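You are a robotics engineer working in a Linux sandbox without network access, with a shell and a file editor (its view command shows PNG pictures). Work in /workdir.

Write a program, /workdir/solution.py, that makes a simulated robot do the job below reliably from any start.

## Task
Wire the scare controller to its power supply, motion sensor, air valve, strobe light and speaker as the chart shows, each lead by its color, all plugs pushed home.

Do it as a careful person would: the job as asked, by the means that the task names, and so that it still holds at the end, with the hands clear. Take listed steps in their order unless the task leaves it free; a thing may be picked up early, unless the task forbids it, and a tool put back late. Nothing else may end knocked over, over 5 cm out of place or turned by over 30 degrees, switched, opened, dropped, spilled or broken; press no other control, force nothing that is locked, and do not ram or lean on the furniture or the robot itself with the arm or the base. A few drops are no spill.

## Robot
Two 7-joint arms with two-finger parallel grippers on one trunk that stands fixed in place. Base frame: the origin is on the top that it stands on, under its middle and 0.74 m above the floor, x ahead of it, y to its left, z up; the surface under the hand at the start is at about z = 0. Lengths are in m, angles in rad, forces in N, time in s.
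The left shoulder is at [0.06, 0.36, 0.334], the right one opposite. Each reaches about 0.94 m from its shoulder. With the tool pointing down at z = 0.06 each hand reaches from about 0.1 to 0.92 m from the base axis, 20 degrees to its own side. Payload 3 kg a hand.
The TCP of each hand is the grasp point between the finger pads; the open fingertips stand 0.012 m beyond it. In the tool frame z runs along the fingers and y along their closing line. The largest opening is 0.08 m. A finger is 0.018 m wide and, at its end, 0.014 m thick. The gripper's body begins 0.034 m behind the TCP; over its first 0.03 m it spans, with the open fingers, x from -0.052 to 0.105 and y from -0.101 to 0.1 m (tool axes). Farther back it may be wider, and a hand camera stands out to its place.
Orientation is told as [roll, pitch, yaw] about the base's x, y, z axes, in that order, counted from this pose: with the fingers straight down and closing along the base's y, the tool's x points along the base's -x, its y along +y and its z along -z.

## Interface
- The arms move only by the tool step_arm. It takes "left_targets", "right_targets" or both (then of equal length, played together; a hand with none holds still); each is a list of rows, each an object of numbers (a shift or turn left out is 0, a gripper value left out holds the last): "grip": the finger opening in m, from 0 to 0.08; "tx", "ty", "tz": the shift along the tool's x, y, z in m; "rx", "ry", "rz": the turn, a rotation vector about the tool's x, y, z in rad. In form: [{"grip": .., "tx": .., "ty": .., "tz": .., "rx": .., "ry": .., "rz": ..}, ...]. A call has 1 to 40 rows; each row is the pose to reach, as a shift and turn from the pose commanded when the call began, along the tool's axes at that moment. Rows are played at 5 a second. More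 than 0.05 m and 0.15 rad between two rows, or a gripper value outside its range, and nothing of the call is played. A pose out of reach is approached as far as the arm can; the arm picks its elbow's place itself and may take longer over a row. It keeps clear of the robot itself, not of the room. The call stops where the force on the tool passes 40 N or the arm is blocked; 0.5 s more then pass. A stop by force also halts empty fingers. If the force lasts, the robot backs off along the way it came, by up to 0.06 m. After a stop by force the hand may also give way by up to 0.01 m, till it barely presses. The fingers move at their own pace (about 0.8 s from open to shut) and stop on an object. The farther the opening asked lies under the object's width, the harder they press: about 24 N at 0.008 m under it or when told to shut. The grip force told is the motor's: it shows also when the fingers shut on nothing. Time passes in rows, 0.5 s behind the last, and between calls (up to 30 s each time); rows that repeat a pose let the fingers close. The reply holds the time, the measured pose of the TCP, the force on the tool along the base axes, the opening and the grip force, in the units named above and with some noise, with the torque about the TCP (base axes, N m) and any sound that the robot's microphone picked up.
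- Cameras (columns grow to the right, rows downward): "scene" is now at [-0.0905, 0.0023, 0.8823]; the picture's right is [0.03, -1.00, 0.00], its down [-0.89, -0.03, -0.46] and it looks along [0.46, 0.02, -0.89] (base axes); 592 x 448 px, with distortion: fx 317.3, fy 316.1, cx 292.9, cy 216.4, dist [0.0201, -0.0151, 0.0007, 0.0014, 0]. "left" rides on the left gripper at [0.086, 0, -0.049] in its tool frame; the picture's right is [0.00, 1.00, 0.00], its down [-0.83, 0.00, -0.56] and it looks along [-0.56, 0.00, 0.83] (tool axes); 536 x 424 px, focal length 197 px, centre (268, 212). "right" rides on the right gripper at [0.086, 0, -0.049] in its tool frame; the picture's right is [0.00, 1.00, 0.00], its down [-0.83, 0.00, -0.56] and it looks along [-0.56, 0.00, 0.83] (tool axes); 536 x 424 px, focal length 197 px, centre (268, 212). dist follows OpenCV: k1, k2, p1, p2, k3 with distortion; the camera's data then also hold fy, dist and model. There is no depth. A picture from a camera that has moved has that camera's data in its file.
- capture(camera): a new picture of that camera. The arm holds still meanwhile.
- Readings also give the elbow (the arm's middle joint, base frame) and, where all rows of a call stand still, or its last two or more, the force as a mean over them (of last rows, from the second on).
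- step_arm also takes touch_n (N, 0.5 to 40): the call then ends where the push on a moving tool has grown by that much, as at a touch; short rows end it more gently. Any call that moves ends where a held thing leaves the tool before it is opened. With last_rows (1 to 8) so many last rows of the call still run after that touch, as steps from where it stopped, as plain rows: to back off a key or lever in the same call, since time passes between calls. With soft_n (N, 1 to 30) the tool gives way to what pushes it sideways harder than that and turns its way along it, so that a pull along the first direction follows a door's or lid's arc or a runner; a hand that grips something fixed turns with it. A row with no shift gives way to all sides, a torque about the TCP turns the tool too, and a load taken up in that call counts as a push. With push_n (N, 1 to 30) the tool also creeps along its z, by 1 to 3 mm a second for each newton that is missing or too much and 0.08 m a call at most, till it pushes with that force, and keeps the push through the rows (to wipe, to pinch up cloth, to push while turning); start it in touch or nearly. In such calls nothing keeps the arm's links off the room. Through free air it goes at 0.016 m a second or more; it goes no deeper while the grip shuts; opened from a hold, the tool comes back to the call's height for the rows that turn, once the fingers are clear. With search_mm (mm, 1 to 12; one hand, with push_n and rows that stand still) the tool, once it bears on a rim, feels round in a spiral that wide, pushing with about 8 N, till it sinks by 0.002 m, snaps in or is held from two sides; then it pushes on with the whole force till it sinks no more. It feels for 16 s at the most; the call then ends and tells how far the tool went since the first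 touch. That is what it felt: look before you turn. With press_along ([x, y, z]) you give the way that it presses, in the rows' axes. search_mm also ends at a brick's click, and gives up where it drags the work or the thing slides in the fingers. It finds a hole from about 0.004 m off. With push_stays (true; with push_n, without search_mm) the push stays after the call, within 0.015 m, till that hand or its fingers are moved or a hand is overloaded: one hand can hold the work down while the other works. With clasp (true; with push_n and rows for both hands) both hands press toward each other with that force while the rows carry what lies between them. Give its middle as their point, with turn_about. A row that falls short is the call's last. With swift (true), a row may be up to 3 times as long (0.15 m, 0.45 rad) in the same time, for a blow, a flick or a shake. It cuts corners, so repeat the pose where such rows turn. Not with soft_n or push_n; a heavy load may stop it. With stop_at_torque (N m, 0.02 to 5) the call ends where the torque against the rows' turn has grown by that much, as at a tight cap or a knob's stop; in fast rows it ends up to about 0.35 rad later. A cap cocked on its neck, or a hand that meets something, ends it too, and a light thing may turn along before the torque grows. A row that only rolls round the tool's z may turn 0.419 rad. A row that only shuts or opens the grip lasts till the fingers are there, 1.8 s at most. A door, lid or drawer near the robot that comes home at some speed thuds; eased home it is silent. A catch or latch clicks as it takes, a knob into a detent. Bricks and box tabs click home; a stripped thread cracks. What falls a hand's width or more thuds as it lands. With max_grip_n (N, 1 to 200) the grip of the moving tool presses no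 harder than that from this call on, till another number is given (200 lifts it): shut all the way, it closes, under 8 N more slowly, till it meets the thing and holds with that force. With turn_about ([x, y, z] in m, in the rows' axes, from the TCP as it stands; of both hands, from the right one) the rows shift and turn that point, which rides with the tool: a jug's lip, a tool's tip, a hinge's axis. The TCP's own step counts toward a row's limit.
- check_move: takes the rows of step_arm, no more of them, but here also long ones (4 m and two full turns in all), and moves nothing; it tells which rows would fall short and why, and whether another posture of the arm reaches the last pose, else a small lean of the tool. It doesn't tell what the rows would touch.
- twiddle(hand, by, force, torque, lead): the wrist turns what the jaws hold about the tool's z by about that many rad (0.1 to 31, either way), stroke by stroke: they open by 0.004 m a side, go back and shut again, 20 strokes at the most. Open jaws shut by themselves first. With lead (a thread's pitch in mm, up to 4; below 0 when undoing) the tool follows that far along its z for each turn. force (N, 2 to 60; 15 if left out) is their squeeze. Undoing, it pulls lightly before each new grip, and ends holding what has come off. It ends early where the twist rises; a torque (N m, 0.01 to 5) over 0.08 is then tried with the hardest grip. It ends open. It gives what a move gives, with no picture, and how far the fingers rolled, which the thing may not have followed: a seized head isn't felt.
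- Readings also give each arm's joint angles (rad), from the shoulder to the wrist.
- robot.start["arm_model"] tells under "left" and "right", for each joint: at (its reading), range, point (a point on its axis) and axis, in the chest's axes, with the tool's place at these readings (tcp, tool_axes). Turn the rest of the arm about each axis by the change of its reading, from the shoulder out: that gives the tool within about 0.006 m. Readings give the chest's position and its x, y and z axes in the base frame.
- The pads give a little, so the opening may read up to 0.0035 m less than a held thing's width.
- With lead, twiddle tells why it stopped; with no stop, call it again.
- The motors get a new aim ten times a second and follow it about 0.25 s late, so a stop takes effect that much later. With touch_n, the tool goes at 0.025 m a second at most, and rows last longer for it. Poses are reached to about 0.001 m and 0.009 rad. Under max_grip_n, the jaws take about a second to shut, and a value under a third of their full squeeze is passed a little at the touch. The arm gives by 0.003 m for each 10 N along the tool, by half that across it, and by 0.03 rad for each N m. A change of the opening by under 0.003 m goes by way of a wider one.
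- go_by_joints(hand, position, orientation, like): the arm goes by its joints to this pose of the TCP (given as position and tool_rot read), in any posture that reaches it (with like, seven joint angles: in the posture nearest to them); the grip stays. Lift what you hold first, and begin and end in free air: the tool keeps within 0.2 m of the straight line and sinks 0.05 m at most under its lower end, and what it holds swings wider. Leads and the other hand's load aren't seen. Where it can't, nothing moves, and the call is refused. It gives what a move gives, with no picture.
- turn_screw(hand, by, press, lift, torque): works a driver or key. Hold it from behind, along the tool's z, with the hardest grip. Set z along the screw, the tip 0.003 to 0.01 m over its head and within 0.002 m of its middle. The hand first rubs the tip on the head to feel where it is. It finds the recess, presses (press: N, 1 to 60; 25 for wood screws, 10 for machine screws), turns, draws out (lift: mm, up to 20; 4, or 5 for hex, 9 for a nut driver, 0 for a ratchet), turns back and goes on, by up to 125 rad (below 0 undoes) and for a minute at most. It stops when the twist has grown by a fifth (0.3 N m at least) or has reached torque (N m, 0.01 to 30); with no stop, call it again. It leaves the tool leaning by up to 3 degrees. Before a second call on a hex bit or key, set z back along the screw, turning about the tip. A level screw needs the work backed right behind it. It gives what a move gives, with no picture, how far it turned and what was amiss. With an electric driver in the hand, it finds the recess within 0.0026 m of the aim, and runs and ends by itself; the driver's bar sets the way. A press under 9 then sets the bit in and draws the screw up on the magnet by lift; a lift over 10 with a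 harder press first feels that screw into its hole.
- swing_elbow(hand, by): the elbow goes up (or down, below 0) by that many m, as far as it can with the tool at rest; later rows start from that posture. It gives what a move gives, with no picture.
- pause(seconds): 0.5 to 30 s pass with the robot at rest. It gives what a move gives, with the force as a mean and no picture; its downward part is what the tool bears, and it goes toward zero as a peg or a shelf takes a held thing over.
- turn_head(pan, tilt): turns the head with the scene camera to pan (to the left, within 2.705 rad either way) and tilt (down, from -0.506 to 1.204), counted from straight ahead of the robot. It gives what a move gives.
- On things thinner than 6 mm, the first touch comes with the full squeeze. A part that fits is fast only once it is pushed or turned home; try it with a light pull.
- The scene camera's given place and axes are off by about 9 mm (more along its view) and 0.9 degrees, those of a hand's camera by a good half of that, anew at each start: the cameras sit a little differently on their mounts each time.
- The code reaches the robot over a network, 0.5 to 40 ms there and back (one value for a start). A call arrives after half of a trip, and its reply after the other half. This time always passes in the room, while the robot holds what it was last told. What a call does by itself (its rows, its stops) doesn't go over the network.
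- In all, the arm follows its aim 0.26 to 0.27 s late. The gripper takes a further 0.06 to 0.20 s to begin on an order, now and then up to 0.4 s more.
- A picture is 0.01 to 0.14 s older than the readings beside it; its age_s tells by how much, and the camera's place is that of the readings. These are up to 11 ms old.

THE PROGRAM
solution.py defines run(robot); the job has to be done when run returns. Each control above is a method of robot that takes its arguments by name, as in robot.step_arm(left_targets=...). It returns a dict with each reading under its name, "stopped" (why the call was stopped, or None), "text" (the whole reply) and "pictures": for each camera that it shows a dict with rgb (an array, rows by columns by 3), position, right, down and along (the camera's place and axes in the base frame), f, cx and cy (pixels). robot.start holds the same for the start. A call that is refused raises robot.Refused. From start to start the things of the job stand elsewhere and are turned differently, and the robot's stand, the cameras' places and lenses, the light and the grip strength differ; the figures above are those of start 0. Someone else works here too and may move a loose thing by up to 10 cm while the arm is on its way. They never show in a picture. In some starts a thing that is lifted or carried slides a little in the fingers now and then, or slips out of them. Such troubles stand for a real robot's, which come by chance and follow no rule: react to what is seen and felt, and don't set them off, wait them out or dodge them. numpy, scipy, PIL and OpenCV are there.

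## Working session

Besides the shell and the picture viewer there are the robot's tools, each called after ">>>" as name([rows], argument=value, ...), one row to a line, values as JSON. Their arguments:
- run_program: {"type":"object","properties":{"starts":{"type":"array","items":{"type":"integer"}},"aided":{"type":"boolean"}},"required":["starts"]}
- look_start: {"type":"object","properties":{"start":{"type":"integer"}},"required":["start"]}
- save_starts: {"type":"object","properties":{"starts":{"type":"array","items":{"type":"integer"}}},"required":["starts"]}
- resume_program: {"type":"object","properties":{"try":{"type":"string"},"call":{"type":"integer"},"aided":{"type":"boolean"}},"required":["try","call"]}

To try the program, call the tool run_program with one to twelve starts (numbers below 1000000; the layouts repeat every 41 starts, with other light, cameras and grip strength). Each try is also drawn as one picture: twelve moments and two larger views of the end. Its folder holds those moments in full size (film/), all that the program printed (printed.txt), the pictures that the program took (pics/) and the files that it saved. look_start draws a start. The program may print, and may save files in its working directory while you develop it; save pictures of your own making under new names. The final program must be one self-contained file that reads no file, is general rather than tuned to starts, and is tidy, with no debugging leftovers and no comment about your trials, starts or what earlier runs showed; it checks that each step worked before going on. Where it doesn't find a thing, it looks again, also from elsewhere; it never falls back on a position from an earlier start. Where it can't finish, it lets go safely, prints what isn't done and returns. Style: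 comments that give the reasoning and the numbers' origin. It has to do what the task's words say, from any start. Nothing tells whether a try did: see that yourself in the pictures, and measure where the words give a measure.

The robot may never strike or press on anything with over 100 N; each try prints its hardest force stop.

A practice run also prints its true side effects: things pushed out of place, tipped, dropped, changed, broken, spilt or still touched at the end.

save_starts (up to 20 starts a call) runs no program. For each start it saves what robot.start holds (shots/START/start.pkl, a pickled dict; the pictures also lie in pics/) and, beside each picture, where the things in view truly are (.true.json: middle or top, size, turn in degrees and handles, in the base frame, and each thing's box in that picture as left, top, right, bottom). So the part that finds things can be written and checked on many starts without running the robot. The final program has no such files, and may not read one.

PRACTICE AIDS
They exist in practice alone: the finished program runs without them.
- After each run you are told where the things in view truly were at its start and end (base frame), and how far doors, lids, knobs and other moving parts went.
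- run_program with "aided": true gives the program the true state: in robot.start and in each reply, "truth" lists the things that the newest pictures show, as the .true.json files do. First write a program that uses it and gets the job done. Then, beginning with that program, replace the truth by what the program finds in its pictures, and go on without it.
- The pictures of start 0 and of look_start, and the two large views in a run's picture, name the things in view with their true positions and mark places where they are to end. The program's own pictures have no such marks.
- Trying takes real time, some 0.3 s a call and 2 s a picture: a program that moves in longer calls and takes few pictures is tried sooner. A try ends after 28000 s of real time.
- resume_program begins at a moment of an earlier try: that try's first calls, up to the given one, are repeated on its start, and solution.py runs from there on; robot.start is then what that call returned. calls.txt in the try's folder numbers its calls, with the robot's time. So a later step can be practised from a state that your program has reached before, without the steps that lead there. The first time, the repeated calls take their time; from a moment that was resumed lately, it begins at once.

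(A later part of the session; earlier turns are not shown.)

```bash
cd /workdir/dev; cat p5_hand.py p6_plan.py
```

```text
# ---------------------------------------------------------------- moving
class Trouble(Exception):
    """A step did not work out; the bench is looked at anew."""


class Hand:
    """One arm.  Every move is reckoned from the measured pose, so errors don't add up."""

    def __init__(self, job, name, side):
        self.job, self.robot, self.name, self.side = job, job.robot, name, side
        self.mount = np.zeros(6)
        self.yaw = 0.0                   # counted on through half turns, like the wrist joint
        self.elbow_room = False

    def read(self, what):
        return np.array(self.job.reading[f"{self.name}_{what}"], float)

    @property
    def pose(self):
        yaw, roll, pitch = Rotation.from_euler("xyz", self.read("tool_rot")).as_euler("ZXY")
        return make_pose(self.read("position"), self.yaw + wrap(yaw - self.yaw), -pitch, roll)

    @property
    def width(self):
        return float(self.read("gripper_width"))

    @property
    def holding(self):
        return self.width > 0.001 and self.read("grasp_force") > 3.0

    def span(self, pose):
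        """From the shoulder to the wrist, which lies 0.207 m up the tool and 0.088 m aside."""
        axes = tool_axes(pose)
        x, y, z = (pose[:3] - 0.207 * axes[:, 2] - shoulder(self.side)) @ axes
        return np.hypot(np.hypot(x, y) - 0.088, z)

    def roll(self, pose):
        """About how far the last joint is turned in."""
        arm = pose[:3] - 0.207 * tool_axes(pose)[:, 2] - shoulder(self.side)
        return self.side * (np.arctan2(arm[1], arm[0]) - pose[3])

    def reaches(self, pose, margin=0.0):
        """A quick judgement from the arm's model: the elbow's range gives spans of 0.213 to
        0.719 m, and the last joint rolls from -2.08 to 3.65 rad.  Under 0.25 m or -1.9 rad the
        arm helps itself by swinging its elbow out by some 0.1 m."""
        span, roll = self.span(pose), self.roll(pose)
        least_span, least_roll = 0.25, -1.9
        if self.elbow_room:
            least_span, least_roll = 0.235, max(-2.4, -1.7 - 15 * (span - 0.235))
        return least_span + margin < span < 0.708 - margin and least_roll < roll < 3.4

    def strain(self, pose):
        """A cost for poses that fold the arm or its wrist tightly."""
        return 0.5 * (self.span(pose) < 0.3) + 0.5 * (self.roll(pose) < -1.9)

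    def rows(self, poses, grip=None):
        start = self.pose
        axes = tool_axes(start)
        rows = []
        for pose in poses:
            shift = axes.T @ (pose[:3] - start[:3])
            turn = Rotation.from_matrix(axes.T @ tool_axes(pose)).as_rotvec()
            row = dict(zip(("tx", "ty", "tz", "rx", "ry", "rz"), map(float, np.r_[shift, turn])))
            if grip is not None:
                row["grip"] = float(grip)
            rows.append(row)
        return {self.name + "_targets": rows}

    def path(self, waypoints, step, turn):
        poses, last = [], self.pose
        for pose in waypoints:
            change = pose - last
            count = max(np.linalg.norm(change[:3]) / step, np.linalg.norm(change[3:]) / turn, 1)
            poses += list(np.linspace(last, pose, int(np.ceil(count)) + 1)[1:])
            last = pose
        return poses

    def can_follow(self, *waypoints):
        try:
            reply = self.robot.check_move(**self.rows(self.path(waypoints, 0.25, 1.0)))
        except self.robot.Refused:
            return False
        return "fall short" not in reply["text"]

    def play(self, poses, grip=None, **options):
        """One call; tells whether it ran to its end."""
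        reply = self.job.reading = self.robot.step_arm(**self.rows(poses, grip), **options)
        self.yaw = poses[-1][3]
        self.yaw = self.pose[3]
        return not reply["stopped"] and "out of reach" not in reply["text"]

    def try_move(self, *waypoints, grip=None, step=0.04, hold=0, **options):
        poses = self.path(waypoints, step, 0.125) + [waypoints[-1]] * hold
        while poses:
            # A call has 40 rows at most, and its rotation vectors must stay under half a turn.
            turned = np.cumsum(np.linalg.norm(np.diff([self.pose, *poses], axis=0)[:, 3:], axis=1))
            count = min(40, np.searchsorted(turned, 2.7))
            if not self.play(poses[:count], grip, **options):
                return False
            poses = poses[count:]
        return True

    def move(self, *waypoints, **options):
        if not self.try_move(*waypoints, **options):
            raise Trouble(self.job.reading["stopped"] or "a pose is out of reach")

    def travel(self, pose):
        """Go to a pose high over the bench and arrive with the elbow upright.  Left to
        itself, the elbow wanders from move to move, and in time it would meet the wall."""
        if self.pose[2] < 0.15:
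            self.move(at_height(self.pose, 0.16))
        inward = -self.roll(make_pose(pose[:3]))
        turn = Rotation.from_matrix(tool_axes(pose) @ DOWN).as_euler("xyz")
        try:
            self.job.reading = self.robot.go_by_joints(
                hand=self.name, position=pose[:3].tolist(), orientation=turn.tolist(),
                like=[inward, 0.3, 0.0, 1.9, 0.0, 1.2, inward])
            self.yaw = pose[3]
        except self.robot.Refused:
            note("go_by_joints refused")
            self.move(pose)
        if self.job.reading["stopped"]:
            raise Trouble(self.job.reading["stopped"])

    def lower(self, pose, touch_n=4.0):
        """Go down the last bit gently; gives how far above the pose the hand has ended."""
        self.try_move(pose, step=0.0025, touch_n=touch_n)
        return self.pose[2] - pose[2]

    def press(self, direction, force, **options):
        along = direction @ tool_axes(self.pose)
        self.play([self.pose] * 5, push_n=force, press_along=along.tolist(), **options)

    def grip(self, opening):
        self.play([self.pose], opening)

    def look(self):
        view = View(self.robot.capture(camera=self.name)["pictures"][self.name], self.mount)
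        pose, inner = self.pose, self.width / 2
        for side in (1, -1):             # the pads are dark, and they mirror any plug's colour
            finger = ((-0.0095, 0.0095), (side * (inner - 0.001), side * (inner + 0.015)),
                      (-0.034, 0.0125))
            view.mark(view.blind, pose[:3] + box_corners(finger) @ tool_axes(pose).T)
        view.dark |= view.blind
        board = self.job.board
        for box in (PLATE, DEVICES):
            view.mark(view.dark, board.to_base(box_corners(box)))
        for socket in self.job.filled:
            view.mark(view.blind, board.to_base(SOCKETS[socket] + box_corners(SEATED_PLUG)))
        return view


# ---------------------------------------------------------------- planning
LEAN = 0.26          # lifts the hand's front over the devices, and keeps its camera off the bench
CARRY_Z = 0.105      # the hand and a held plug pass over the devices
STAND_OFF = 0.020    # from a plug's body to the device before the push: the longer pins are 14 mm
ACROSS, REVERSED, ALONG, CABLE = "across", "reversed", "along", "cable"
# What the opening reads with a good hold: a plug is 14 by 30 mm, a cable 3.5 mm thick.
HELD_WIDTH = {ACROSS: (0.0110, 0.0160), REVERSED: (0.0110, 0.0160), ALONG: (0.0110, 0.0350),
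              CABLE: (0.001, 0.0055)}


@functools.lru_cache(None)
def hand_outline(opening):
    """Points on the hand's underside, in tool axes."""
    inner = opening / 2

    def both_sides(xs, ys, z):
        return [(x, side * y, z) for x in xs for y in ys for side in (1, -1)]

    return np.array(
        both_sides((-0.009, 0.0, 0.009), inner + np.array([0.0, 0.007, 0.014]), 0.012)  # fingers
        + both_sides((-0.009, 0.009), [inner + 0.016], -0.008)
        + both_sides((-0.011, 0.011), [inner + 0.022], -0.02)
        + both_sides((-0.018, 0.018), np.linspace(0.0, 0.101, 11), -0.034)              # palm
        + both_sides((-0.032, 0.032), np.linspace(0.0, 0.104, 5), -0.06)
        + both_sides([-0.052], (0.0, 0.02), -0.045)                                     # its nose
        + both_sides(np.linspace(0.03, 0.104, 7), (0.0, 0.012, 0.024), -0.036))         # camera


class Obstacles:
    """Boxes that stand on the bench, each turned about the vertical."""

    def __init__(self, board, filled=(), plugs=()):
        self.boxes = []
        for box in FIXTURES:
            self.add(board.origin, board.yaw, box)
        for socket in filled:            # with the stiff first piece of its cable
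            self.add(board.socket(socket), board.yaw, ((-0.05, 0.0), (-0.008, 0.008), (0, 0.0495)))
        for side in (1, -1):             # the arms' bases, with the room that they are given
            self.add(shoulder(side), 0.0, ((-0.2, 0.095), (-0.095, 0.095), (0, 0.4)))
        self.add(np.zeros(3), 0.0, ((-0.2, 0.06), (-0.055, 0.055), (0, 1.0)))        # the mast
        for plug in plugs:
            top = plug.centre[2] + 0.008
            self.add(plug.centre, plug.yaw, ((-0.016, 0.016), (-0.0078, 0.0078), (0, top)))
            self.add(plug.centre, plug.yaw, ((-0.028, 0.028), (-0.003, 0.003), (0, top - 0.005)))
        self.boxes = np.array(self.boxes)

    def add(self, origin, yaw, box):
        middle = origin + turn_z(yaw) @ np.mean(box, axis=1)
        halves = np.ptp(box[:2], axis=1) / 2
        self.boxes.append([*middle[:2], np.cos(yaw), np.sin(yaw), *halves, box[2][1]])

    def gap(self, pose, opening):
        """The least room between the hand and any of them; below 0 they touch."""
        points = pose[:3] + hand_outline(opening) @ tool_axes(pose).T
        x, y, cos, sin, half_x, half_y, top = self.boxes.T[:, :, None]
        dx, dy = points[:, 0] - x, points[:, 1] - y
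        return np.maximum.reduce([abs(dx * cos + dy * sin) - half_x,
                                  abs(dy * cos - dx * sin) - half_y, points[:, 2] - top]).min()


@dataclasses.dataclass
class Grasp:
    """One way to take a plug, or its cable.

    ACROSS takes the body by its sides with the pin ahead: only so can it be plugged in.  The
    hand is 0.2 m long in the way it closes, so next to the board or in a crowd that doesn't
    fit; then the plug is first laid elsewhere, taken REVERSED, ALONG its body or by its CABLE.
    """
    hand: Hand
    kind: str
    turn: float                          # from the plug's heading to the tool's
    lean: float
    opening: float
    low: float = 0.0015                  # from the plug's underside up to the fingertips
    aside: float = 0.0                   # shifts the fingers across the plug
    cost: float = 0.0

    def pose(self, plug, near):
        """The pose in which the fingers shut; near is a yaw that settles the whole turns."""
        pose = make_pose(plug.centre, near + wrap(plug.yaw + self.turn - near), self.lean)
        if self.kind == ALONG:           # the fingertips rest on the pin and the sleeve
            shift = [self.aside, 0.0, -0.012 - 0.003]
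        else:
            radius = 0.002 if self.kind == CABLE else PLUG_HALF_WIDTH
            lowest = self.low - radius + 0.009 * np.sin(self.lean)
            shift = [0.0, self.aside, -0.012 - lowest / np.cos(self.lean)]
        return shifted(pose, tool_axes(pose) @ shift)


@dataclasses.dataclass
class Step:
    """Take the thing (the plug, or a spot on its cable); then plug it in, or lay it down."""
    cost: float
    grasp: Grasp
    plug: Plug
    thing: Plug
    yaw: float                           # of the tool as it takes hold
    socket: int
    place: np.ndarray = None             # the tool's pose for laying it down
    roll: float = 0.0                    # of the tool at the socket


def in_tool_axes(plug, pose):
    axes = tool_axes(pose)
    return Plug(plug.colour, (plug.centre - pose[:3]) @ axes, axes.T @ plug.axes)


def well_held(lean):
    """A plug as it sits in the hand when all went as planned, in tool axes."""
    flat = Plug(None, [0.0, 0.0, PLUG_HALF_WIDTH], np.eye(3))
    return in_tool_axes(flat, Grasp(None, ACROSS, 0.0, lean, 0.0).pose(flat, 0.0))


def socket_pose(board, socket, held, gap, roll):
    """The tool's pose with the held plug (given in tool axes) level and gap short of home."""
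    lean = np.clip(np.arctan2(held.axes[2, 0], -held.axes[0, 0]), 0.05, 0.5)
    pose = make_pose(board.socket(socket), board.yaw, lean, roll)
    pin = tool_axes(pose) @ held.place([PLUG_HALF_LENGTH + 0.006, 0.0, 0.0])
    return shifted(pose, (0.006 - gap) * heading(board.yaw) - pin)


def ways_to_socket(board, socket, hands):
    """{(hand, lean): (roll, cost)}: with which least roll about the pin each of them gets there."""
    obstacles = Obstacles(board, set(range(len(SOCKETS))) - {socket})
    ways = {}
    for hand, lean in itertools.product(hands, (LEAN, 0.17, 0.35, 0.09)):
        for roll in -hand.side * np.arange(0.0, 0.25, 0.04):
            poses = [socket_pose(board, socket, well_held(lean), gap, roll) for gap in (0, STAND_OFF)]
            if all(hand.reaches(pose) and obstacles.gap(pose, 0.024) > 0.002 for pose in poses):
                ways[hand, lean] = roll, abs(roll) + 0.4 * hand.strain(poses[1])
                break
    return ways


class Planner:
    """Chooses the next step for one plug, given the bench as it lies.

    Costs are rough odds of a mishap, scaled so that laying a plug elsewhere costs about 1.
    """

    def __init__(self, job, bench, plug, socket):
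        self.job, self.board, self.bench = job, job.board, bench
        self.plug, self.socket, self.ways = plug, socket, job.ways[socket]
        self.loose = [p for plugs in bench.plugs.values() for p in plugs if p is not plug]
        self.obstacles = Obstacles(self.board, job.filled, self.loose)
        left, right = job.wiring[plug.colour]
        self.side, mate = (1, right) if socket == left else (-1, left)
        # The lead's far end: the other socket, the other plug, or out of sight.
        self.anchored = mate in job.filled
        self.far_end = next((p.centre for p in self.loose if p.colour == plug.colour), None)
        if self.anchored:
            self.far_end = self.board.socket(mate) - 0.04 * heading(self.board.yaw)
        self.course = bench.trace(plug.colour, plug.place([-0.025, 0.0, 0.0]), self.far_end)
        self.others = [colour for colour in HUES if colour != plug.colour]
        self.arches = [colour for colour in self.others if job.filled & set(job.wiring[colour])]
        # Lifted from under a lead that is plugged in, a plug would hook it and pull it out.
        crossings = list(bench.crossings(plug, self.course, self.arches))
        self.pinned_at = max(crossings + [0.04] * (socket in job.caught), default=None)

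    def mishaps(self, *key):
        return self.job.mishaps[(self.socket, *key)]

    def holds(self, grasp, thing, margin=0.0):
        """The tool's poses (they differ by whole turns) in which this grasp is clear to make."""
        # A cable lies easiest if its plug is turned to the board from its own side.
        poses = [grasp.pose(thing, self.side * quarters * np.pi / 2) for quarters in (1, -3)]
        poses = [pose for pose in poses if grasp.hand.reaches(pose, margin)
                 and grasp.hand.reaches(at_height(pose, CARRY_Z), margin)]
        least = margin + (0.0005 if grasp.kind == ALONG else 0.0015)
        return poses if poses and self.obstacles.gap(poses[0], grasp.opening) > least else []

    def in_the_way(self, grasp, thing):
        """The cost of the cables that lie where the fingers come down and close."""
        pose = grasp.pose(thing, 0.0)

        def share(inner, colours):
            across = np.arange(inner, grasp.opening / 2 + 0.016, 0.002)
            tips = patch_of(np.arange(-0.01, 0.011, 0.002), np.r_[across, -across], 0.012)
            found = self.bench.cables(pose[:3] + tips @ tool_axes(pose).T, colours)
            return min(1.0, 8 * found.mean())

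        if grasp.kind == CABLE:
            return 2.0 * max(share(0.0, self.others), share(0.006, [thing.colour]))
        if grasp.kind == ALONG:
            return max(0.4 * share(0.014, self.others), share(0.014, self.arches))
        # Fingertips 4.5 mm up pass over a lying cable, though not over one that hangs.
        lying = max(share(0.007, self.others), share(0.0105, [thing.colour]))
        return max((0.4 if grasp.low > 0.004 else 2.0) * lying, share(0.007, self.arches))

    def rate(self, grasp, thing):
        """The grasp's steps without their sequel, with what speaks against them as cost."""
        poses = self.holds(grasp, thing)
        if not poses:
            return []
        cost = (grasp.cost + self.in_the_way(grasp, thing)
                + 0.3 * (self.obstacles.gap(poses[0], grasp.opening) < 0.003)
                + 0.1 * (grasp.hand is not self.job.hand)
                + 0.5 * self.mishaps(grasp.kind) + 0.5 * self.mishaps(grasp.kind, grasp.hand))
        if grasp.kind != CABLE:
            cost += max(4.0 * (self.pinned_at is not None), 2.0 * (thing.covered > 0.05))
        return [Step(cost + grasp.hand.strain(pose), grasp, self.plug, thing, pose[3], self.socket)
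                for pose in poses]

    @staticmethod
    def by_the_sides(hand, kind, lean):
        """A low hold is the better one: held high, a plug tips when its pin meets the rim."""
        turn = 0.0 if kind == ACROSS else np.pi
        return [Grasp(hand, kind, turn, lean, opening, low, aside,
                      abs(lean - LEAN) + 60 * (low - 0.0015) + 10 * (0.028 - opening + abs(aside)))
                for opening, aside in ((0.028, 0.0), (0.022, 0.0), (0.024, 0.002), (0.024, -0.002))
                for low in (0.0015, 0.0045)]

    @staticmethod
    def by_the_ends(hand, turn):
        """Askew, the pads hold two opposite corners; the plug may turn as they close."""
        askew = min(abs(np.cos(turn)), 0.5)
        return [Grasp(hand, ALONG, turn, lean, 0.040, aside=aside,
                      cost=0.3 + askew + 0.2 * lean + 30 * abs(aside))
                for lean in (0.09, 0.25, 0.33, 0.40) for aside in (0.0, -0.003, 0.003, 0.0055)]

    def plug_in(self):
        """The best step that takes the plug straight to its socket, or None."""
        steps = []
        for (hand, lean), (roll, cost) in self.ways.items():
            for grasp in self.by_the_sides(hand, ACROSS, lean):
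                for step in self.rate(grasp, self.plug):
                    step.roll = roll
                    step.cost += cost + 0.6 * (self.side * step.yaw < -np.pi / 2)
                    steps.append(step)
        return min(steps, key=lambda step: step.cost, default=None)

    def ready(self, centre, yaw):
        """Whether a plug that lay there could be taken to its socket, with room to spare."""
        plug = Plug(None, centre, turn_z(yaw))
        return any(self.holds(Grasp(hand, ACROSS, 0.0, lean, 0.034), plug, 0.008)
                   for hand, lean in self.ways if lean == LEAN or (hand, LEAN) not in self.ways)

    def spots(self, trailing):
        """(cost, centre, yaw) of places to lay the plug down, the cheapest first."""
        plug = self.plug
        grid = patch_of(np.arange(-0.34, -0.09, 0.015), np.arange(-0.40, 0.35, 0.015))
        centres = self.board.to_base(grid.reshape(-1, 3)) + [0.0, 0.0, PLUG_HALF_WIDTH]
        shift = (centres - plug.centre)[:, :2]
        distance = np.linalg.norm(shift, axis=1, keepdims=True)
        if trailing:                     # a dragged plug ends up pointing back the way it came
            yaws = np.arctan2(-shift[:, 1:], -shift[:, :1])
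            cost = 9.0 * (distance < 0.06)
            if self.pinned_at is not None:                   # straight back, and well clear
                cost += abs(wrap(yaws - plug.yaw)) + 9.0 * (distance < self.pinned_at + 0.06)
        else:
            turns = np.linspace(-0.9, 0.9, 7)
            yaws = np.tile(plug.yaw + turns, (len(centres), 1))
            cost = 0.35 * abs(turns) + 9.0 * (distance < 0.03)
        cost += 2.0 * distance
        if self.far_end is not None:
            span = np.linalg.norm((centres - self.far_end)[:, :2], axis=1, keepdims=True)
            if self.anchored:            # it must not get taut
                cost += 9.0 * (span > CABLE_LENGTH[plug.colour] - 0.07)
            else:                        # the stiff cable would push its other plug away
                pushed = np.linalg.norm((plug.centre - self.far_end)[:2]) - span
                cost += 2.0 * np.maximum(pushed - 0.03, 0)
        along = np.stack([np.cos(yaws), np.sin(yaws), 0 * yaws], axis=-1)
        aside = np.cross([0.0, 0.0, 1.0], along)
        under = [self.bench.cables(centres[:, None] + x * along + y * aside, self.others)
                 for x in np.linspace(-0.024, 0.024, 5) for y in np.linspace(-0.028, 0.028, 15)]
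        cost += 5.0 * np.mean(under, axis=0)
        for other in self.loose:
            cost += 9.0 * (np.linalg.norm(centres - other.centre, axis=1, keepdims=True) < 0.04)
        for flat in np.argsort(cost, axis=None):
            at = np.unravel_index(flat, cost.shape)
            if cost[at] > 5.0:
                return
            centre, yaw = centres[at[0]], yaws[at]
            # Let go, the springy cable turns the plug part of the way back to where it would
            # point by itself; a lead bends over some 0.25 m when its end is moved sideways.
            free = plug.yaw + np.arctan((centre - plug.centre) @ plug.axes[:, 1] / 0.25)
            back = 0.0 if trailing else 0.6 * wrap(free - yaw)
            if all(self.ready(centre, yaw + t) for t in (min(back, 0) - 0.15, max(back, 0) + 0.15)):
                yield cost[at], centre, yaw

    def plug_holds(self):
        """The best step, still without its place, of each sort of grasp on the plug itself."""
        for hand in self.job.hands:
            sorts = [self.by_the_sides(hand, kind, lean)
                     for kind in (ACROSS, REVERSED) for lean in (LEAN, 0.09)]
            facing = self.board.yaw - self.plug.yaw
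            turns = [facing, *(eighths * np.pi / 4 for eighths in (-3, -2, -1, 1, 2, 3))]
            for grasps in sorts + [self.by_the_ends(hand, turn) for turn in turns]:
                rated = [step for grasp in grasps for step in self.rate(grasp, self.plug)]
                if rated and self.plug.match:
                    yield min(rated, key=lambda step: step.cost), 0.0

    def cable_holds(self):
        """The best steps that take the cable, each with how far behind the plug they take it."""
        course, colour = self.course, self.plug.colour
        behind = 0.025 + lengths_along(course)
        own = self.bench.maps[colour][self.bench.cell(course)]
        rated = []
        for i in range(6, len(course) - 6, 3):
            # Behind a plug in its socket the cable hangs in the air for about 0.1 m.
            hanging = self.anchored and behind[-1] - behind[i] < 0.11
            if hanging or own[i - 3:i + 4].min() < 0.15 or behind[i] < (self.pinned_at or 0) + 0.02:
                continue
            dx, dy, _ = course[i - 5] - course[i + 5]
            spot = Plug(colour, [*course[i, :2], 0.002], turn_z(np.arctan2(dy, dx)))
            for hand, turn in itertools.product(self.job.hands, (0.0, np.pi)):
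                grasp = Grasp(hand, CABLE, turn, 0.0, 0.02, 0.0, cost=0.8 + 3.0 * behind[i])
                rated += [(step, behind[i]) for step in self.rate(grasp, spot)]
        return sorted(rated, key=lambda pair: pair[0].cost)[:12]

    def lay_elsewhere(self):
        """The best step that brings the plug to where it can be taken to its socket, or None."""
        spots = [list(itertools.islice(self.spots(trailing), 60)) for trailing in (False, True)]
        best = None
        for step, behind in [*self.plug_holds(), *self.cable_holds()]:
            grasp = step.grasp
            trailing = grasp.kind == CABLE and (behind > 0.075 or self.pinned_at is not None)
            for cost, centre, yaw in spots[bool(trailing)]:
                if best and step.cost + cost >= best.cost:
                    break
                middle = [*(centre - behind * heading(yaw))[:2], step.thing.centre[2]]
                place = grasp.pose(Plug(None, middle, turn_z(yaw)), step.yaw)
                spare = CABLE_LENGTH[self.plug.colour] - behind - 0.05
                if self.anchored and np.linalg.norm(middle - self.far_end) > spare:
                    continue
                if (grasp.hand.reaches(place, 0.02)
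                        and self.obstacles.gap(place, grasp.opening) > 0.003):
                    best = dataclasses.replace(step, cost=step.cost + cost, place=place)
                    break
        return best

    def best_step(self):
        """Plug it in if that is easy; each move that it has had makes the choice less choosy."""
        direct = self.plug_in() if self.plug.match else None
        if direct and direct.cost < 0.8 + 0.4 * self.mishaps("moved"):
            return direct
        moved = self.lay_elsewhere()
        if moved:
            moved.cost += 0.8 + 0.3 * self.mishaps("moved")
        return min(filter(None, (direct, moved)), key=lambda step: step.cost, default=None)
```

```bash
cd /workdir/dev; cat p7_job.py harness.py
```

```text
# ---------------------------------------------------------------- the job
DOWNWARD = -0.594    # at this lean the hand's camera looks straight down
SNAG_N = 4.0         # a lead weighs next to nothing, and 7.5 N pull a plug out of its socket
HOME_N = 20.0        # a plug that is well in line goes home with 9 N
ALL_SOCKETS = frozenset(range(len(SOCKETS)))


class Job:
    def __init__(self, robot):
        self.robot, self.reading = robot, robot.start
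        self.hands = [Hand(self, "left", 1), Hand(self, "right", -1)]
        self.hand = None                 # the one at work; the other waits up at its side
        self.board = self.wiring = self.ways = None
        self.colour = None               # of the lead in hand
        self.taken_at = None             # the pose in which the held plug was picked up
        self.tried = set()               # the sockets to which a plug has been brought,
        self.filled = set()              # those in which it sits,
        self.felt = set()                # those checked by touch since a lead was last moved,
        self.caught = set()              # and those whose plug is known to lie under a lead
        self.mishaps = collections.Counter()

    # ---- getting about
    def over_board(self, x, y, z, yaw=0.0, lean=0.0):
        return make_pose(self.board.to_base([x, y, z]), self.board.yaw + yaw, lean)

    def park(self, hand):
        if hand.pose[1] * hand.side < 0.0:
            hand.travel(make_pose([0.42, 0.06 * hand.side, 0.30]))
        hand.travel(make_pose([0.50, 0.33 * hand.side, 0.55]))

    def use(self, hand):
        """Only one arm at a time is over the bench, mostly on the other's side: there it has
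        room to lean and turn, while close to its own base it has not."""
        if hand is not self.hand:
            if self.hand:
                self.park(self.hand)
            self.hand = hand
            hand.travel(make_pose([0.42, 0.06 * hand.side, 0.30]))

    def look_from(self, pose, hold=2):
        self.hand.try_move(pose, grip=0.08, hold=hold)
        return self.hand.look()

    # ---- learning the place
    def find_board(self):
        for hand in self.hands:
            self.park(hand)
        self.board = rough_board(View(self.robot.start["pictures"]["scene"]))
        for pan in (0.0, 0.4, -0.4):
            if self.board is None:
                self.reading = self.robot.turn_head(pan=pan, tilt=1.05)
                picture = self.robot.capture(camera="scene")["pictures"]["scene"]
                self.board = rough_board(View(picture))
        if self.board is None:
            raise Trouble("the controller is not in sight")

    def calibrate(self):
        """Measure the board and each hand camera's true mount on the empty sockets.  A mount's
        shift shows only when the hand turns, hence the slanted views."""
        sightings = []

        def sight(pose, rough=False):
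            view = self.look_from(pose, hold=3)
            sockets = sight_sockets(view, self.board, rough)
            if len(sockets) >= 3:
                sightings.append((self.hand.name, view.picture, sockets))
                self.board, mounts, miss = adjust(self.board, sightings)
                dbg("sockets", list(sockets), self.board.origin, self.board.yaw, mounts[self.hand.name] * 1000, miss)
                for hand in self.hands:
                    hand.mount = mounts[hand.name]
            return len(sockets) >= 3

        for hand in self.hands:
            self.use(hand)
            side = -hand.side
            self.read_wiring()
            if not any(sight(self.over_board(x, y, 0.15, 0.0, 0.2), rough=True)
                       for x, y in ((-0.05, 0.0), (-0.02, 0.02), (-0.08, -0.02))):
                raise Trouble("the controller's sockets are not in sight")
            views = [(-0.03, 0.04 * side, 0.115, -0.7 * side, 0.35), (-0.10, 0.0, 0.11, 0.0, -0.2),
                     (-0.03, -0.04 * side, 0.115, 0.7 * side, 0.35),
                     (-0.04, 0.21 * side - 0.03, 0.11, 0.0, 0.3)]
            if sum(sight(self.over_board(*view)) for view in views) < 3:
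                raise Trouble("too few sockets were seen to measure the board")
            hand.elbow_room = self.board.from_base(shoulder(hand.side))[1] > WALL_Y + 0.25
        if self.wiring is None:
            raise Trouble("the chart could not be read")
        self.ways = {socket: ways_to_socket(self.board, socket, self.hands)
                     for socket in ALL_SOCKETS}

    def read_wiring(self):
        for x, y in ((0.0, 0.0), (0.02, -0.04), (0.02, 0.04), (-0.03, 0.0)):
            if self.wiring is None:
                view = self.look_from(self.over_board(x, y, 0.24, 0.0, 0.7), 0)
                self.wiring = read_chart(view, self.board)

    def colour_of(self, socket):
        return next(colour for colour, sockets in self.wiring.items() if socket in sockets)

    def survey(self):
        """Two views from 0.3 m straight above cover the bench; a vain look shifts the next."""
        nudge = 0.03 * np.sin(2.0 * self.mishaps["look"])
        poses = [self.over_board(-0.03 - abs(nudge), y + nudge, 0.22, 0.0, DOWNWARD)
                 for y in (0.13, -0.22)]
        for pose in poses:
            pose[1] = self.hand.side * max(self.hand.side * pose[1], -0.22)      # within reach
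        poses.sort(key=lambda pose: abs(pose[1] - self.hand.pose[1]))
        self.hand.travel(poses[0])
        return [self.look_from(pose) for pose in poses]

    def look_down_on(self, point, first):
        """A view from some 0.2 m straight above the point, by the first hand if it gets there;
        None if neither does."""
        hands = sorted(self.hands, key=lambda hand: hand is not first)
        for hand, turn, lean in itertools.product(hands, (0.0, 0.8, 1.6), (DOWNWARD, -0.3, 0.0)):
            pose = make_pose(point, -hand.side * turn, lean)
            pose = at_height(shifted(pose, -tool_axes(pose) @ CAMERA), 0.14)
            if (hand.reaches(pose, 0.015) and not hand.strain(pose)
                    and Obstacles(self.board).gap(pose, 0.08) > 0.01):
                self.use(hand)
                return self.look_from(pose)
        return None

    # ---- choosing
    def loose_ends(self, bench, colour):
        """(plug, socket) for the lead's free ends: the left plug goes to the left socket."""
        sockets = [socket for socket in self.wiring[colour] if socket not in self.filled]
        plugs = bench.plugs[colour][:len(sockets)]
        if len(plugs) < len(sockets):
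            # A plug is hidden.  It is taken to lie where its cable goes out of sight.
            if plugs:
                start = plugs[0].place([-0.025, 0.0, 0.0])
            elif len(sockets) == 1:
                mate = sum(self.wiring[colour]) - sockets[0]
                start = self.board.socket(mate) - 0.04 * heading(self.board.yaw)
            else:
                start = self.board.to_base(GRID.reshape(-1, 3)[bench.maps[colour].argmax()])
            course = bench.trace(colour, start)
            if len(course) < 20:
                return []
            dx, dy, _ = course[-1] - course[-10]
            end = Plug(colour, course[-1], turn_z(np.arctan2(dy, dx)))
            plugs = plugs + [end.changed([0.025, 0, 0, 0, 0, 0])]
        return list(zip(sorted(plugs, key=lambda plug: -plug.centre[1]), sockets))

    def fate_of_mate(self, mate, plug, socket):
        """What speaks against plugging this end first: past a bend of 0.1 m, the stiff cable
        pushes its other plug away, perhaps to where the hands can hardly take it."""
        entry = self.board.socket(socket) - 0.04 * heading(self.board.yaw)
        before, after = (np.linalg.norm(mate.centre - end) for end in (plug.centre, entry))
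        pushed = before - after - 0.10
        return 3.0 * max(pushed, 0.0) + 1.5 * (abs(mate.place([pushed, 0.0, 0.0])[1]) > 0.36)

    def choose(self, bench):
        ends = {colour: self.loose_ends(bench, colour) for colour, sockets in self.wiring.items()
                if not self.filled.issuperset(sockets)}

        # One lead is finished before the next, unless it keeps giving trouble; the one nearest
        # the board goes first, while no plugs stand out of the sockets above it.
        def urgency(colour):
            depths = [-self.board.from_base(plug.centre)[0] for plug, _ in ends[colour]]
            return self.mishaps[colour] // 4, colour != self.colour, min(depths, default=1.0)

        for colour in sorted(ends, key=urgency):
            steps = []
            for plug, socket in ends[colour]:
                planner = Planner(self, bench, plug, socket)
                step = planner.best_step()
                if step:
                    step.cost += sum(self.fate_of_mate(mate, plug, socket)
                                     for mate, _ in ends[colour] if mate is not plug)
                    steps.append(step)
                dbg("option", colour, socket, plug.centre, round(np.degrees(plug.yaw)), "m%.2f c%.2f" % (plug.match, plug.covered), "pinned", planner.pinned_at, step and (round(float(step.cost), 2), step.grasp.kind, step.grasp.hand.name, step.place))
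            if steps:
                self.colour = colour
                return min(steps, key=lambda step: step.cost)
        return None

    def plan(self, views):
        """The next step, or None.  Once leads hang in the air, only a view from straight above
        shows what lies under them, so the choice is thought over again with such views."""
        for looks in range(4):
            bench = Bench(views, self.board)
            step = self.choose(bench)
            if step:
                things = [(step.plug, 0.15), (step.thing, 0.3)] if self.filled else []
            else:
                things = [(plug, 0.15) for colour in HUES for plug, _ in self.loose_ends(bench, colour)]
            unsure = [thing.centre for thing, most in things
                      if min(view.slant(thing.centre) for view in views) > most]
            if not unsure or looks == 3:
                break
            view = self.look_down_on(unsure[0], step.grasp.hand if step else self.hand)
            if view is None:
                note("no top view")
                break
            views = views + [view]
        return step

    # ---- handling
    def aim(self, step, views):
        """The thing to be taken, as the close views show it."""
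        thing = step.thing
        if step.grasp.kind == CABLE:
            across = np.linspace(-0.008, 0.008, 33)
            points = thing.place(patch_of(np.linspace(-0.006, 0.006, 7), across))
            own = views[-1].sample(views[-1].shares[thing.colour], points).mean(axis=0)
            if own.max() < 0.5:
                raise Trouble("the cable is not where it was")
            return thing.changed([0.0, np.average(across, weights=own ** 2), 0.0, 0.0, 0.0, 0.0])
        # One view can't tell height from distance; two, from different heights, can.
        spread = (0.003, 0.003, 0.002, 0.2, 0.1, 0.1) if len(views) > 1 else LYING
        guess = Plug(thing.colour, [*thing.centre[:2], 0.0075], turn_z(thing.yaw))
        plug = fit_plug(views, guess, spread)
        dbg("aim", len(views), plug.centre, np.degrees([plug.yaw, np.arcsin(plug.axes[2, 0])]), "m%.2f c%.2f" % (plug.match, plug.covered), truth_near(plug))
        if plug.match < 0.6 or np.linalg.norm(plug.centre - thing.centre) > 0.012:
            raise Trouble("the plug is not where it was")
        plug.centre[2] = max(plug.centre[2], PLUG_HALF_WIDTH)
        return plug

    def check_reach(self, step):
        """Ask the robot itself whether the arm can make the whole step."""
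        hand, pose = self.hand, step.grasp.pose(step.thing, step.yaw)
        route = [shifted(pose, [0.0, 0.0, 0.09]), pose, step.place]
        if step.place is None:
            held = in_tool_axes(step.thing, pose)
            route[2:] = [route[0], self.inspection_pose(step.socket)] + [
                socket_pose(self.board, step.socket, held, gap, step.roll)
                for gap in (STAND_OFF, -0.003)]
        # Its rows are rotation vectors, which can't tell turns of more than half a circle.
        yaws = np.array(route)[:, 3]
        if max(abs(yaws - hand.pose[3])) > 2.5:
            midway = at_height(route[0], 0.15)
            midway[3] = (min(yaws) + max(yaws)) / 2
            hand.try_move(midway)
        if not hand.can_follow(*route):
            self.mishaps[step.socket, step.grasp.kind, hand] += 2
            raise Trouble("the arm can't make that move")

    def take(self, step):
        """Come straight down on the thing, looking twice, and shut.  Gives it in tool axes."""
        hand, grasp, thing = self.hand, step.grasp, step.thing
        pose = grasp.pose(thing, step.yaw)
        views, route = [], [at_height(pose, 0.13)]
        for height in (0.09, 0.032):
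            hand.move(*route, shifted(pose, [0.0, 0.0, height]), grip=grasp.opening, hold=2)
            views.append(hand.look())
            thing = self.aim(step, views)
            pose, route = grasp.pose(thing, step.yaw), []
        hand.move(shifted(pose, [0.0, 0.0, 0.017]))
        # A cable or a plug's ends give the fingers only 3 or 4 mm to hold: these go by touch.
        deeper = 0.003 if grasp.kind in (ALONG, CABLE) else 0.0
        if hand.lower(shifted(pose, [0.0, 0.0, -deeper]), 3.0) > deeper + 0.003:
            raise Trouble("a finger landed on something")
        self.felt.clear()
        hand.grip(0.0)
        least, most = HELD_WIDTH[grasp.kind]
        if not least < hand.width < most:
            raise Trouble(f"the fingers shut to {hand.width:.4f} m")
        self.taken_at = None if grasp.kind == CABLE else hand.pose
        return in_tool_axes(thing, hand.pose)

    def carry(self, step, *waypoints, **options):
        """Move with the lead in hand, slowly enough to stop when it snags on another."""
        if not self.hand.try_move(*waypoints, step=0.02, touch_n=SNAG_N, **options):
            if "force on the tool" in (self.reading["stopped"] or ""):
                self.caught.add(step.socket)
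                raise Trouble("it snagged on something")
            raise Trouble(self.reading["stopped"] or "a pose is out of reach")

    def lay_down(self, step):
        """A plug is lifted over the leads that hang from the sockets; a cable is drawn along."""
        hand = self.hand
        lift = [0.0, 0.0, 0.025 if step.grasp.kind == CABLE else 0.055]
        self.mishaps[step.socket, "moved"] += 1
        self.caught.discard(step.socket)
        self.carry(step, shifted(hand.pose, lift), shifted(step.place, lift))
        hand.try_move(shifted(step.place, [0.0, 0.0, 0.014]), step=0.02)
        hand.lower(shifted(step.place, [0.0, 0.0, 0.001]))
        hand.grip(step.grasp.opening)

    def inspection_pose(self, socket):
        """In front of the socket, tipped so that the held plug shows against the bench."""
        pose = self.over_board(-0.11, SOCKET_Y[socket], CARRY_Z, 0.0, -0.5)
        for _ in range(30):
            if self.hand.reaches(pose, 0.005):
                break
            pose[1] -= 0.01 * np.sign(pose[1])
        return pose

    def inspect(self, step, held):
        """How the plug sits between the fingers now (to 0.8 mm and a degree), in tool axes."""
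        view, pose = self.hand.look(), self.hand.pose
        axes = tool_axes(pose)
        # The pads centre and square the plug; it can only slide and tip between them.
        tip = np.arctan2(held.axes[2, 0], -held.axes[0, 0])
        square = Rotation.from_euler("y", tip).as_matrix() @ DOWN
        guess = Plug(held.colour, pose[:3] + axes @ (held.centre * [1, 0, 1]), axes @ square)
        plug = fit_plug([view], guess, (0.002, 0.0005, 0.003, 0.2, 0.12, 0.02), held=True)
        dbg("held", held.centre, np.degrees(tip), "prior", truth_near(guess), "seen", truth_near(plug), "m%.2f c%.2f" % (plug.match, plug.covered))
        if plug.covered > 0.12:
            self.caught.add(step.socket)
            raise Trouble("another lead hangs over the plug")
        return in_tool_axes(plug if plug.match > 0.75 else guess, pose)

    def heard_snap(self):
        return any("snap" in sounds for sounds in self.reading["text"].split("heard:")[1:])

    def push(self, step, held):
        """Push the held plug into the socket; tells whether it was heard to snap in."""
        hand = self.hand

        def at(gap):
            return socket_pose(self.board, step.socket, held, gap, step.roll)

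        askew = abs(tool_axes(at(0.0))[2] @ held.axes[:, 0]) > 0.08
        if askew or Obstacles(self.board).gap(at(0.0), 0.024) < 0.0:
            raise Trouble("the plug has tipped too far in the fingers")
        # The joints stop a little beyond their aim, so the hand ends 1 mm off, each time in the
        # same way if it goes on in the same direction: it closes in along the pin, in stages.
        self.carry(step, at_height(at(0.04), 0.09), at(0.04))
        hand.move(at(0.03))
        hand.move(at(STAND_OFF))
        self.tried.add(step.socket)
        # The first touch is light: a firm push on the rim would tip the plug in the fingers.
        hand.try_move(at(-0.002), step=0.002, touch_n=5.0)
        dbg("pushed", (at(0)[:3] - hand.pose[:3]) * 1000, self.heard_snap())
        snapped = self.heard_snap()
        hand.press(heading(self.board.yaw), HOME_N, **({} if snapped else {"search_mm": 6.0}))
        dbg("searched", (at(0)[:3] - hand.pose[:3]) * 1000, self.heard_snap())
        if snapped or self.heard_snap():
            return True
        note("missed", ((at(0)[:3] - hand.pose[:3]) * 1000).round())
        hand.try_move(shifted(hand.pose, -0.016 * heading(self.board.yaw)), step=0.005)
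        return False

    def plug_in(self, step, held):
        hand = self.hand
        # Drawing back along the cable while lifting keeps it slack.
        route = [shifted(hand.pose, [0.0, 0.0, 0.02]),
                 at_height(shifted(hand.pose, -0.015 * step.thing.axes[:, 0]), CARRY_Z)]
        for _ in range(3):
            self.carry(step, *route, self.inspection_pose(step.socket), hold=1)
            held = self.inspect(step, held)
            if self.push(step, held):
                self.filled.add(step.socket)
                self.caught.discard(step.socket)
                hand.grip(0.026)
                return
            if not hand.holding:
                break
            route = [at_height(hand.pose, CARRY_Z)]
        raise Trouble("the plug did not go in")

    def press_home(self, socket):
        """Feel for the plug in this socket and push it home: a tug on a lead can draw a plug
        out by a few millimetres, without a sound and hardly to be seen."""
        ways = self.ways[socket]
        hand, lean = min(ways, key=lambda way: ways[way][1] + abs(way[1] - LEAN)
                         + 0.1 * (way[0] is not self.hand))
        opening = 0.028 - 0.003 * min(self.mishaps[socket, "press"], 2)
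        self.mishaps[socket, "press"] += 1
        self.use(hand)
        # Held 5 mm farther back than for plugging in, it has room to be pushed by 10 mm.
        pose = socket_pose(self.board, socket, well_held(lean), 0.005, ways[hand, lean][0])
        hand.move(at_height(pose, CARRY_Z), shifted(pose, [0.0, 0.0, 0.018]), grip=opening)
        if hand.lower(pose) > 0.004:
            raise Trouble("a finger landed on something")
        hand.grip(0.0)
        self.filled.discard(socket)
        if 0.011 < hand.width < 0.020:                       # up to its width across corners
            self.filled.add(socket)
            hand.press(heading(self.board.yaw), HOME_N)
            dbg("pressed", socket, (hand.pose - pose)[:3] * 1000, self.heard_snap())
            if self.heard_snap(): note("reseated", socket)  # dbg(
        else: note("absent", socket)  # dbg(
        self.felt.add(socket)
        del self.mishaps[socket, "press"]
        hand.grip(opening)
        hand.move(at_height(hand.pose, CARRY_Z + 0.01), step=0.025)

    def let_go(self):
        """Put a plug that is still held back where it lay, open, and lift the hand clear."""
        hand, spot, self.taken_at = self.hand, self.taken_at, None
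        if hand.holding and spot is not None:
            above = shifted(spot, [0.0, 0.0, 0.014])
            near = np.linalg.norm((hand.pose - spot)[:2]) < 0.02
            height = max(hand.pose[2], above[2] if near else CARRY_Z)
            hand.try_move(at_height(hand.pose, height), at_height(spot, height), above,
                          step=0.02, touch_n=3 * SNAG_N)
            hand.lower(at_height(hand.pose, spot[2] + 0.001))
        if hand.holding:
            hand.grip(min(hand.width + 0.012, 0.08))
        if hand.pose[2] < 0.15:
            hand.try_move(shifted(hand.pose, [0.0, 0.0, 0.02]), at_height(hand.pose, 0.16))

    def carry_out(self, step):
        note("step", self.reading["clock"], step.thing.colour, step.socket, step.grasp.kind, step.grasp.hand.name[0], "in" if step.place is None else "move", round(step.cost, 2))
        dbg(step.grasp, step.yaw, step.roll)
        try:
            self.use(step.grasp.hand)
            self.check_reach(step)
            held = self.take(step)
            if step.place is None:
                self.plug_in(step, held)
            else:
                self.lay_down(step)
        except (Trouble, self.robot.Refused) as trouble:
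            print(f"Once more for the {step.plug.colour} lead: {trouble}")
            self.mishaps[step.socket, step.grasp.kind] += 1
            self.mishaps[step.plug.colour] += 1

    def work(self):
        """One look at the bench and what follows from it; tells whether anything is left to do."""
        views = self.survey()
        doubtful = [socket for socket in self.tried - self.felt if self.mishaps[socket, "doubt"] < 3
                    and shows_seated(views, self.board, socket, self.colour_of(socket))
                    != (socket in self.filled)]
        if doubtful: note("doubt", doubtful)  # dbg(
        self.mishaps.update((socket, "doubt") for socket in doubtful)
        if not doubtful and self.filled != ALL_SOCKETS and self.mishaps["look"] < 6:
            step = self.plan(views)
            if step:
                self.carry_out(step)
            else:
                note("no step")
                self.mishaps["look"] += 1
            return True
        # Each hand begins at the far end, so that the other is needed only for the last few.
        sockets = doubtful or [s for s in self.filled - self.felt if self.mishaps[s, "press"] < 3]
        sockets.sort(reverse=self.hand.side > 0)
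        for socket in sockets:
            self.press_home(socket)
        return bool(sockets)

    def wire(self):
        for _ in range(80):              # an easy bench takes about 20 rounds
            if enough(self): return  # dbg(
            try:
                if not self.work():
                    return
            except (Trouble, self.robot.Refused) as trouble:
                print(f"Looking again: {trouble}")
            self.let_go()


def run(robot):
    job = Job(robot)
    try:
        job.find_board()
        job.calibrate()
        job.wire()
    except (Trouble, robot.Refused) as trouble:
        print(f"Stopped: {trouble}")
    try:
        if job.hand:
            job.let_go()
            job.park(job.hand)
    except (Trouble, robot.Refused) as trouble:
        print(f"The arm could not be parked: {trouble}")
    if job.wiring is None:
        print("Not done: no lead has been plugged in.")
        return
    for socket in sorted(ALL_SOCKETS - (job.filled & job.felt)):
        state = "has not been pressed home" if socket in job.filled else "is not plugged in"
        print(f"Not done: the {job.colour_of(socket)} plug for socket {socket + 1} "
              f"from the left {state}.")
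    if job.filled & job.felt == ALL_SOCKETS:
        print("All ten plugs sit where the chart shows them, and each was pressed home.")


# ---- development harness
import pickle as _pickle, time as _time, traceback as _tb
np.set_printoptions(suppress=True, precision=4, linewidth=220)
LOG = []
_out = open('log.txt', 'w'); _print = print
def dbg(*a): _print(*a, file=_out, flush=True)
def print(*a):
    dbg('>>', *a); NOTES.append('!! ' + ' '.join(map(str, a)).replace('Once more for the ', '')[:60])
    if 'lead:' not in str(a[0]) and 'All ten' not in str(a[0]): _print(*a)
class _Spy:
    def __init__(s, robot):
        s._r = robot; s.start = robot.start; s.Refused = robot.Refused; s.last = robot.start; s.n = 0; s.checks = 0; s.elbow = 0
        s.truth = robot.start.get('truth')
        LOG.append(('start', None, dict(robot.start)))
    def __getattr__(s, name):
        f = getattr(s._r, name)
        def call(**kw):
            s.n += 1
            r = f(**kw)
            if name == 'check_move':
                s.checks += 1
                if 'fall short' in r['text'] and VERBOSE > 1: dbg('      check:', r['text'][:260].replace('\n', ' '))
                return r
            if name == 'capture':
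                s.truth = r.get('truth')
                p = dict(r['pictures'][kw['camera']])
                LOG.append(('capture', s.n, dict(camera=kw['camera'], picture=p, truth=s.truth, reading={k: v for k, v in s.last.items() if k not in ('pictures', 'arm_model')})))
                if VERBOSE: dbg('    #%d picture %d %s' % (s.n, len(LOG) - 1, kw['camera']))
                return r
            s.last = r; s.elbow = min(s.elbow, r['right_elbow'][1])
            h = 'left' if 'left_targets' in kw or kw.get('hand') == 'left' else 'right'
            extra = [l for l in r['text'].split('\n') if not l.startswith(('left_', 'right_', 'chest', 'head', 'clock', 'left joint', 'right joint', 'stopped', 'hardest', 'stops so far'))]
            if VERBOSE: dbg('    #%d %s t=%.1f' % (s.n, h[0], r['clock']), r[h + '_position'], r[h + '_tool_rot'], 'F', r[h + '_ft_force'], 'w', r[h + '_gripper_width'], {k: v for k, v in kw.items() if 'targets' not in k and name != 'go_by_joints' and k != 'press_along'} or '', (r['stopped'] or '')[:110], ' '.join(extra)[:230], ('J %s' % r[h + '_joint angles']) if name == 'go_by_joints' else '')
            return r
        return call
VERBOSE = 1
_run = run
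def run(robot):
    global SPY
    SPY = _Spy(robot); t = _time.time()
    try:
        _run(SPY)
    except Exception:
        print(_tb.format_exc())
    finally:
        _print('; '.join(NOTES)[-1500:])
        print('calls', SPY.n, 'checks', SPY.checks, 'real s', round(_time.time() - t), 'clock', SPY.last['clock'], 'elbow', SPY.elbow)
        for e in LOG:
            if e[0] == 'capture': e[2]['picture']['rgb'] = cv2.imencode('.png', e[2]['picture']['rgb'])[1]
        _pickle.dump(LOG, open('log.pkl', 'wb'))
NOTES = []
def note(*a):
    dbg('==', *a); NOTES.append(' '.join(map(str, a[2:-1] if a[0] == 'step' else a)))
def truth_near(plug):
    T = [t for t in (SPY.truth or []) if t['name'] == plug.colour + ' plug']
    if not T: return ''
    t = min(T, key=lambda t: np.linalg.norm(plug.centre - t['centre']))
    c = plug.place([0.002 * (plug.colour in ('yellow', 'green')), 0, 0])
    return 'ERR %s tilt %s/%.0f yaw %s' % (((c - t['centre']) @ plug.axes * 1000).round(1), t['tilt'], 90 - np.degrees(np.arcsin(plug.axes[2, 0])), t['yaw'])
LIMIT = 1700
def enough(job):
    return job.reading['clock'] > LIMIT or sum(n.startswith('!!') for n in NOTES[-14:]) >= 7
```

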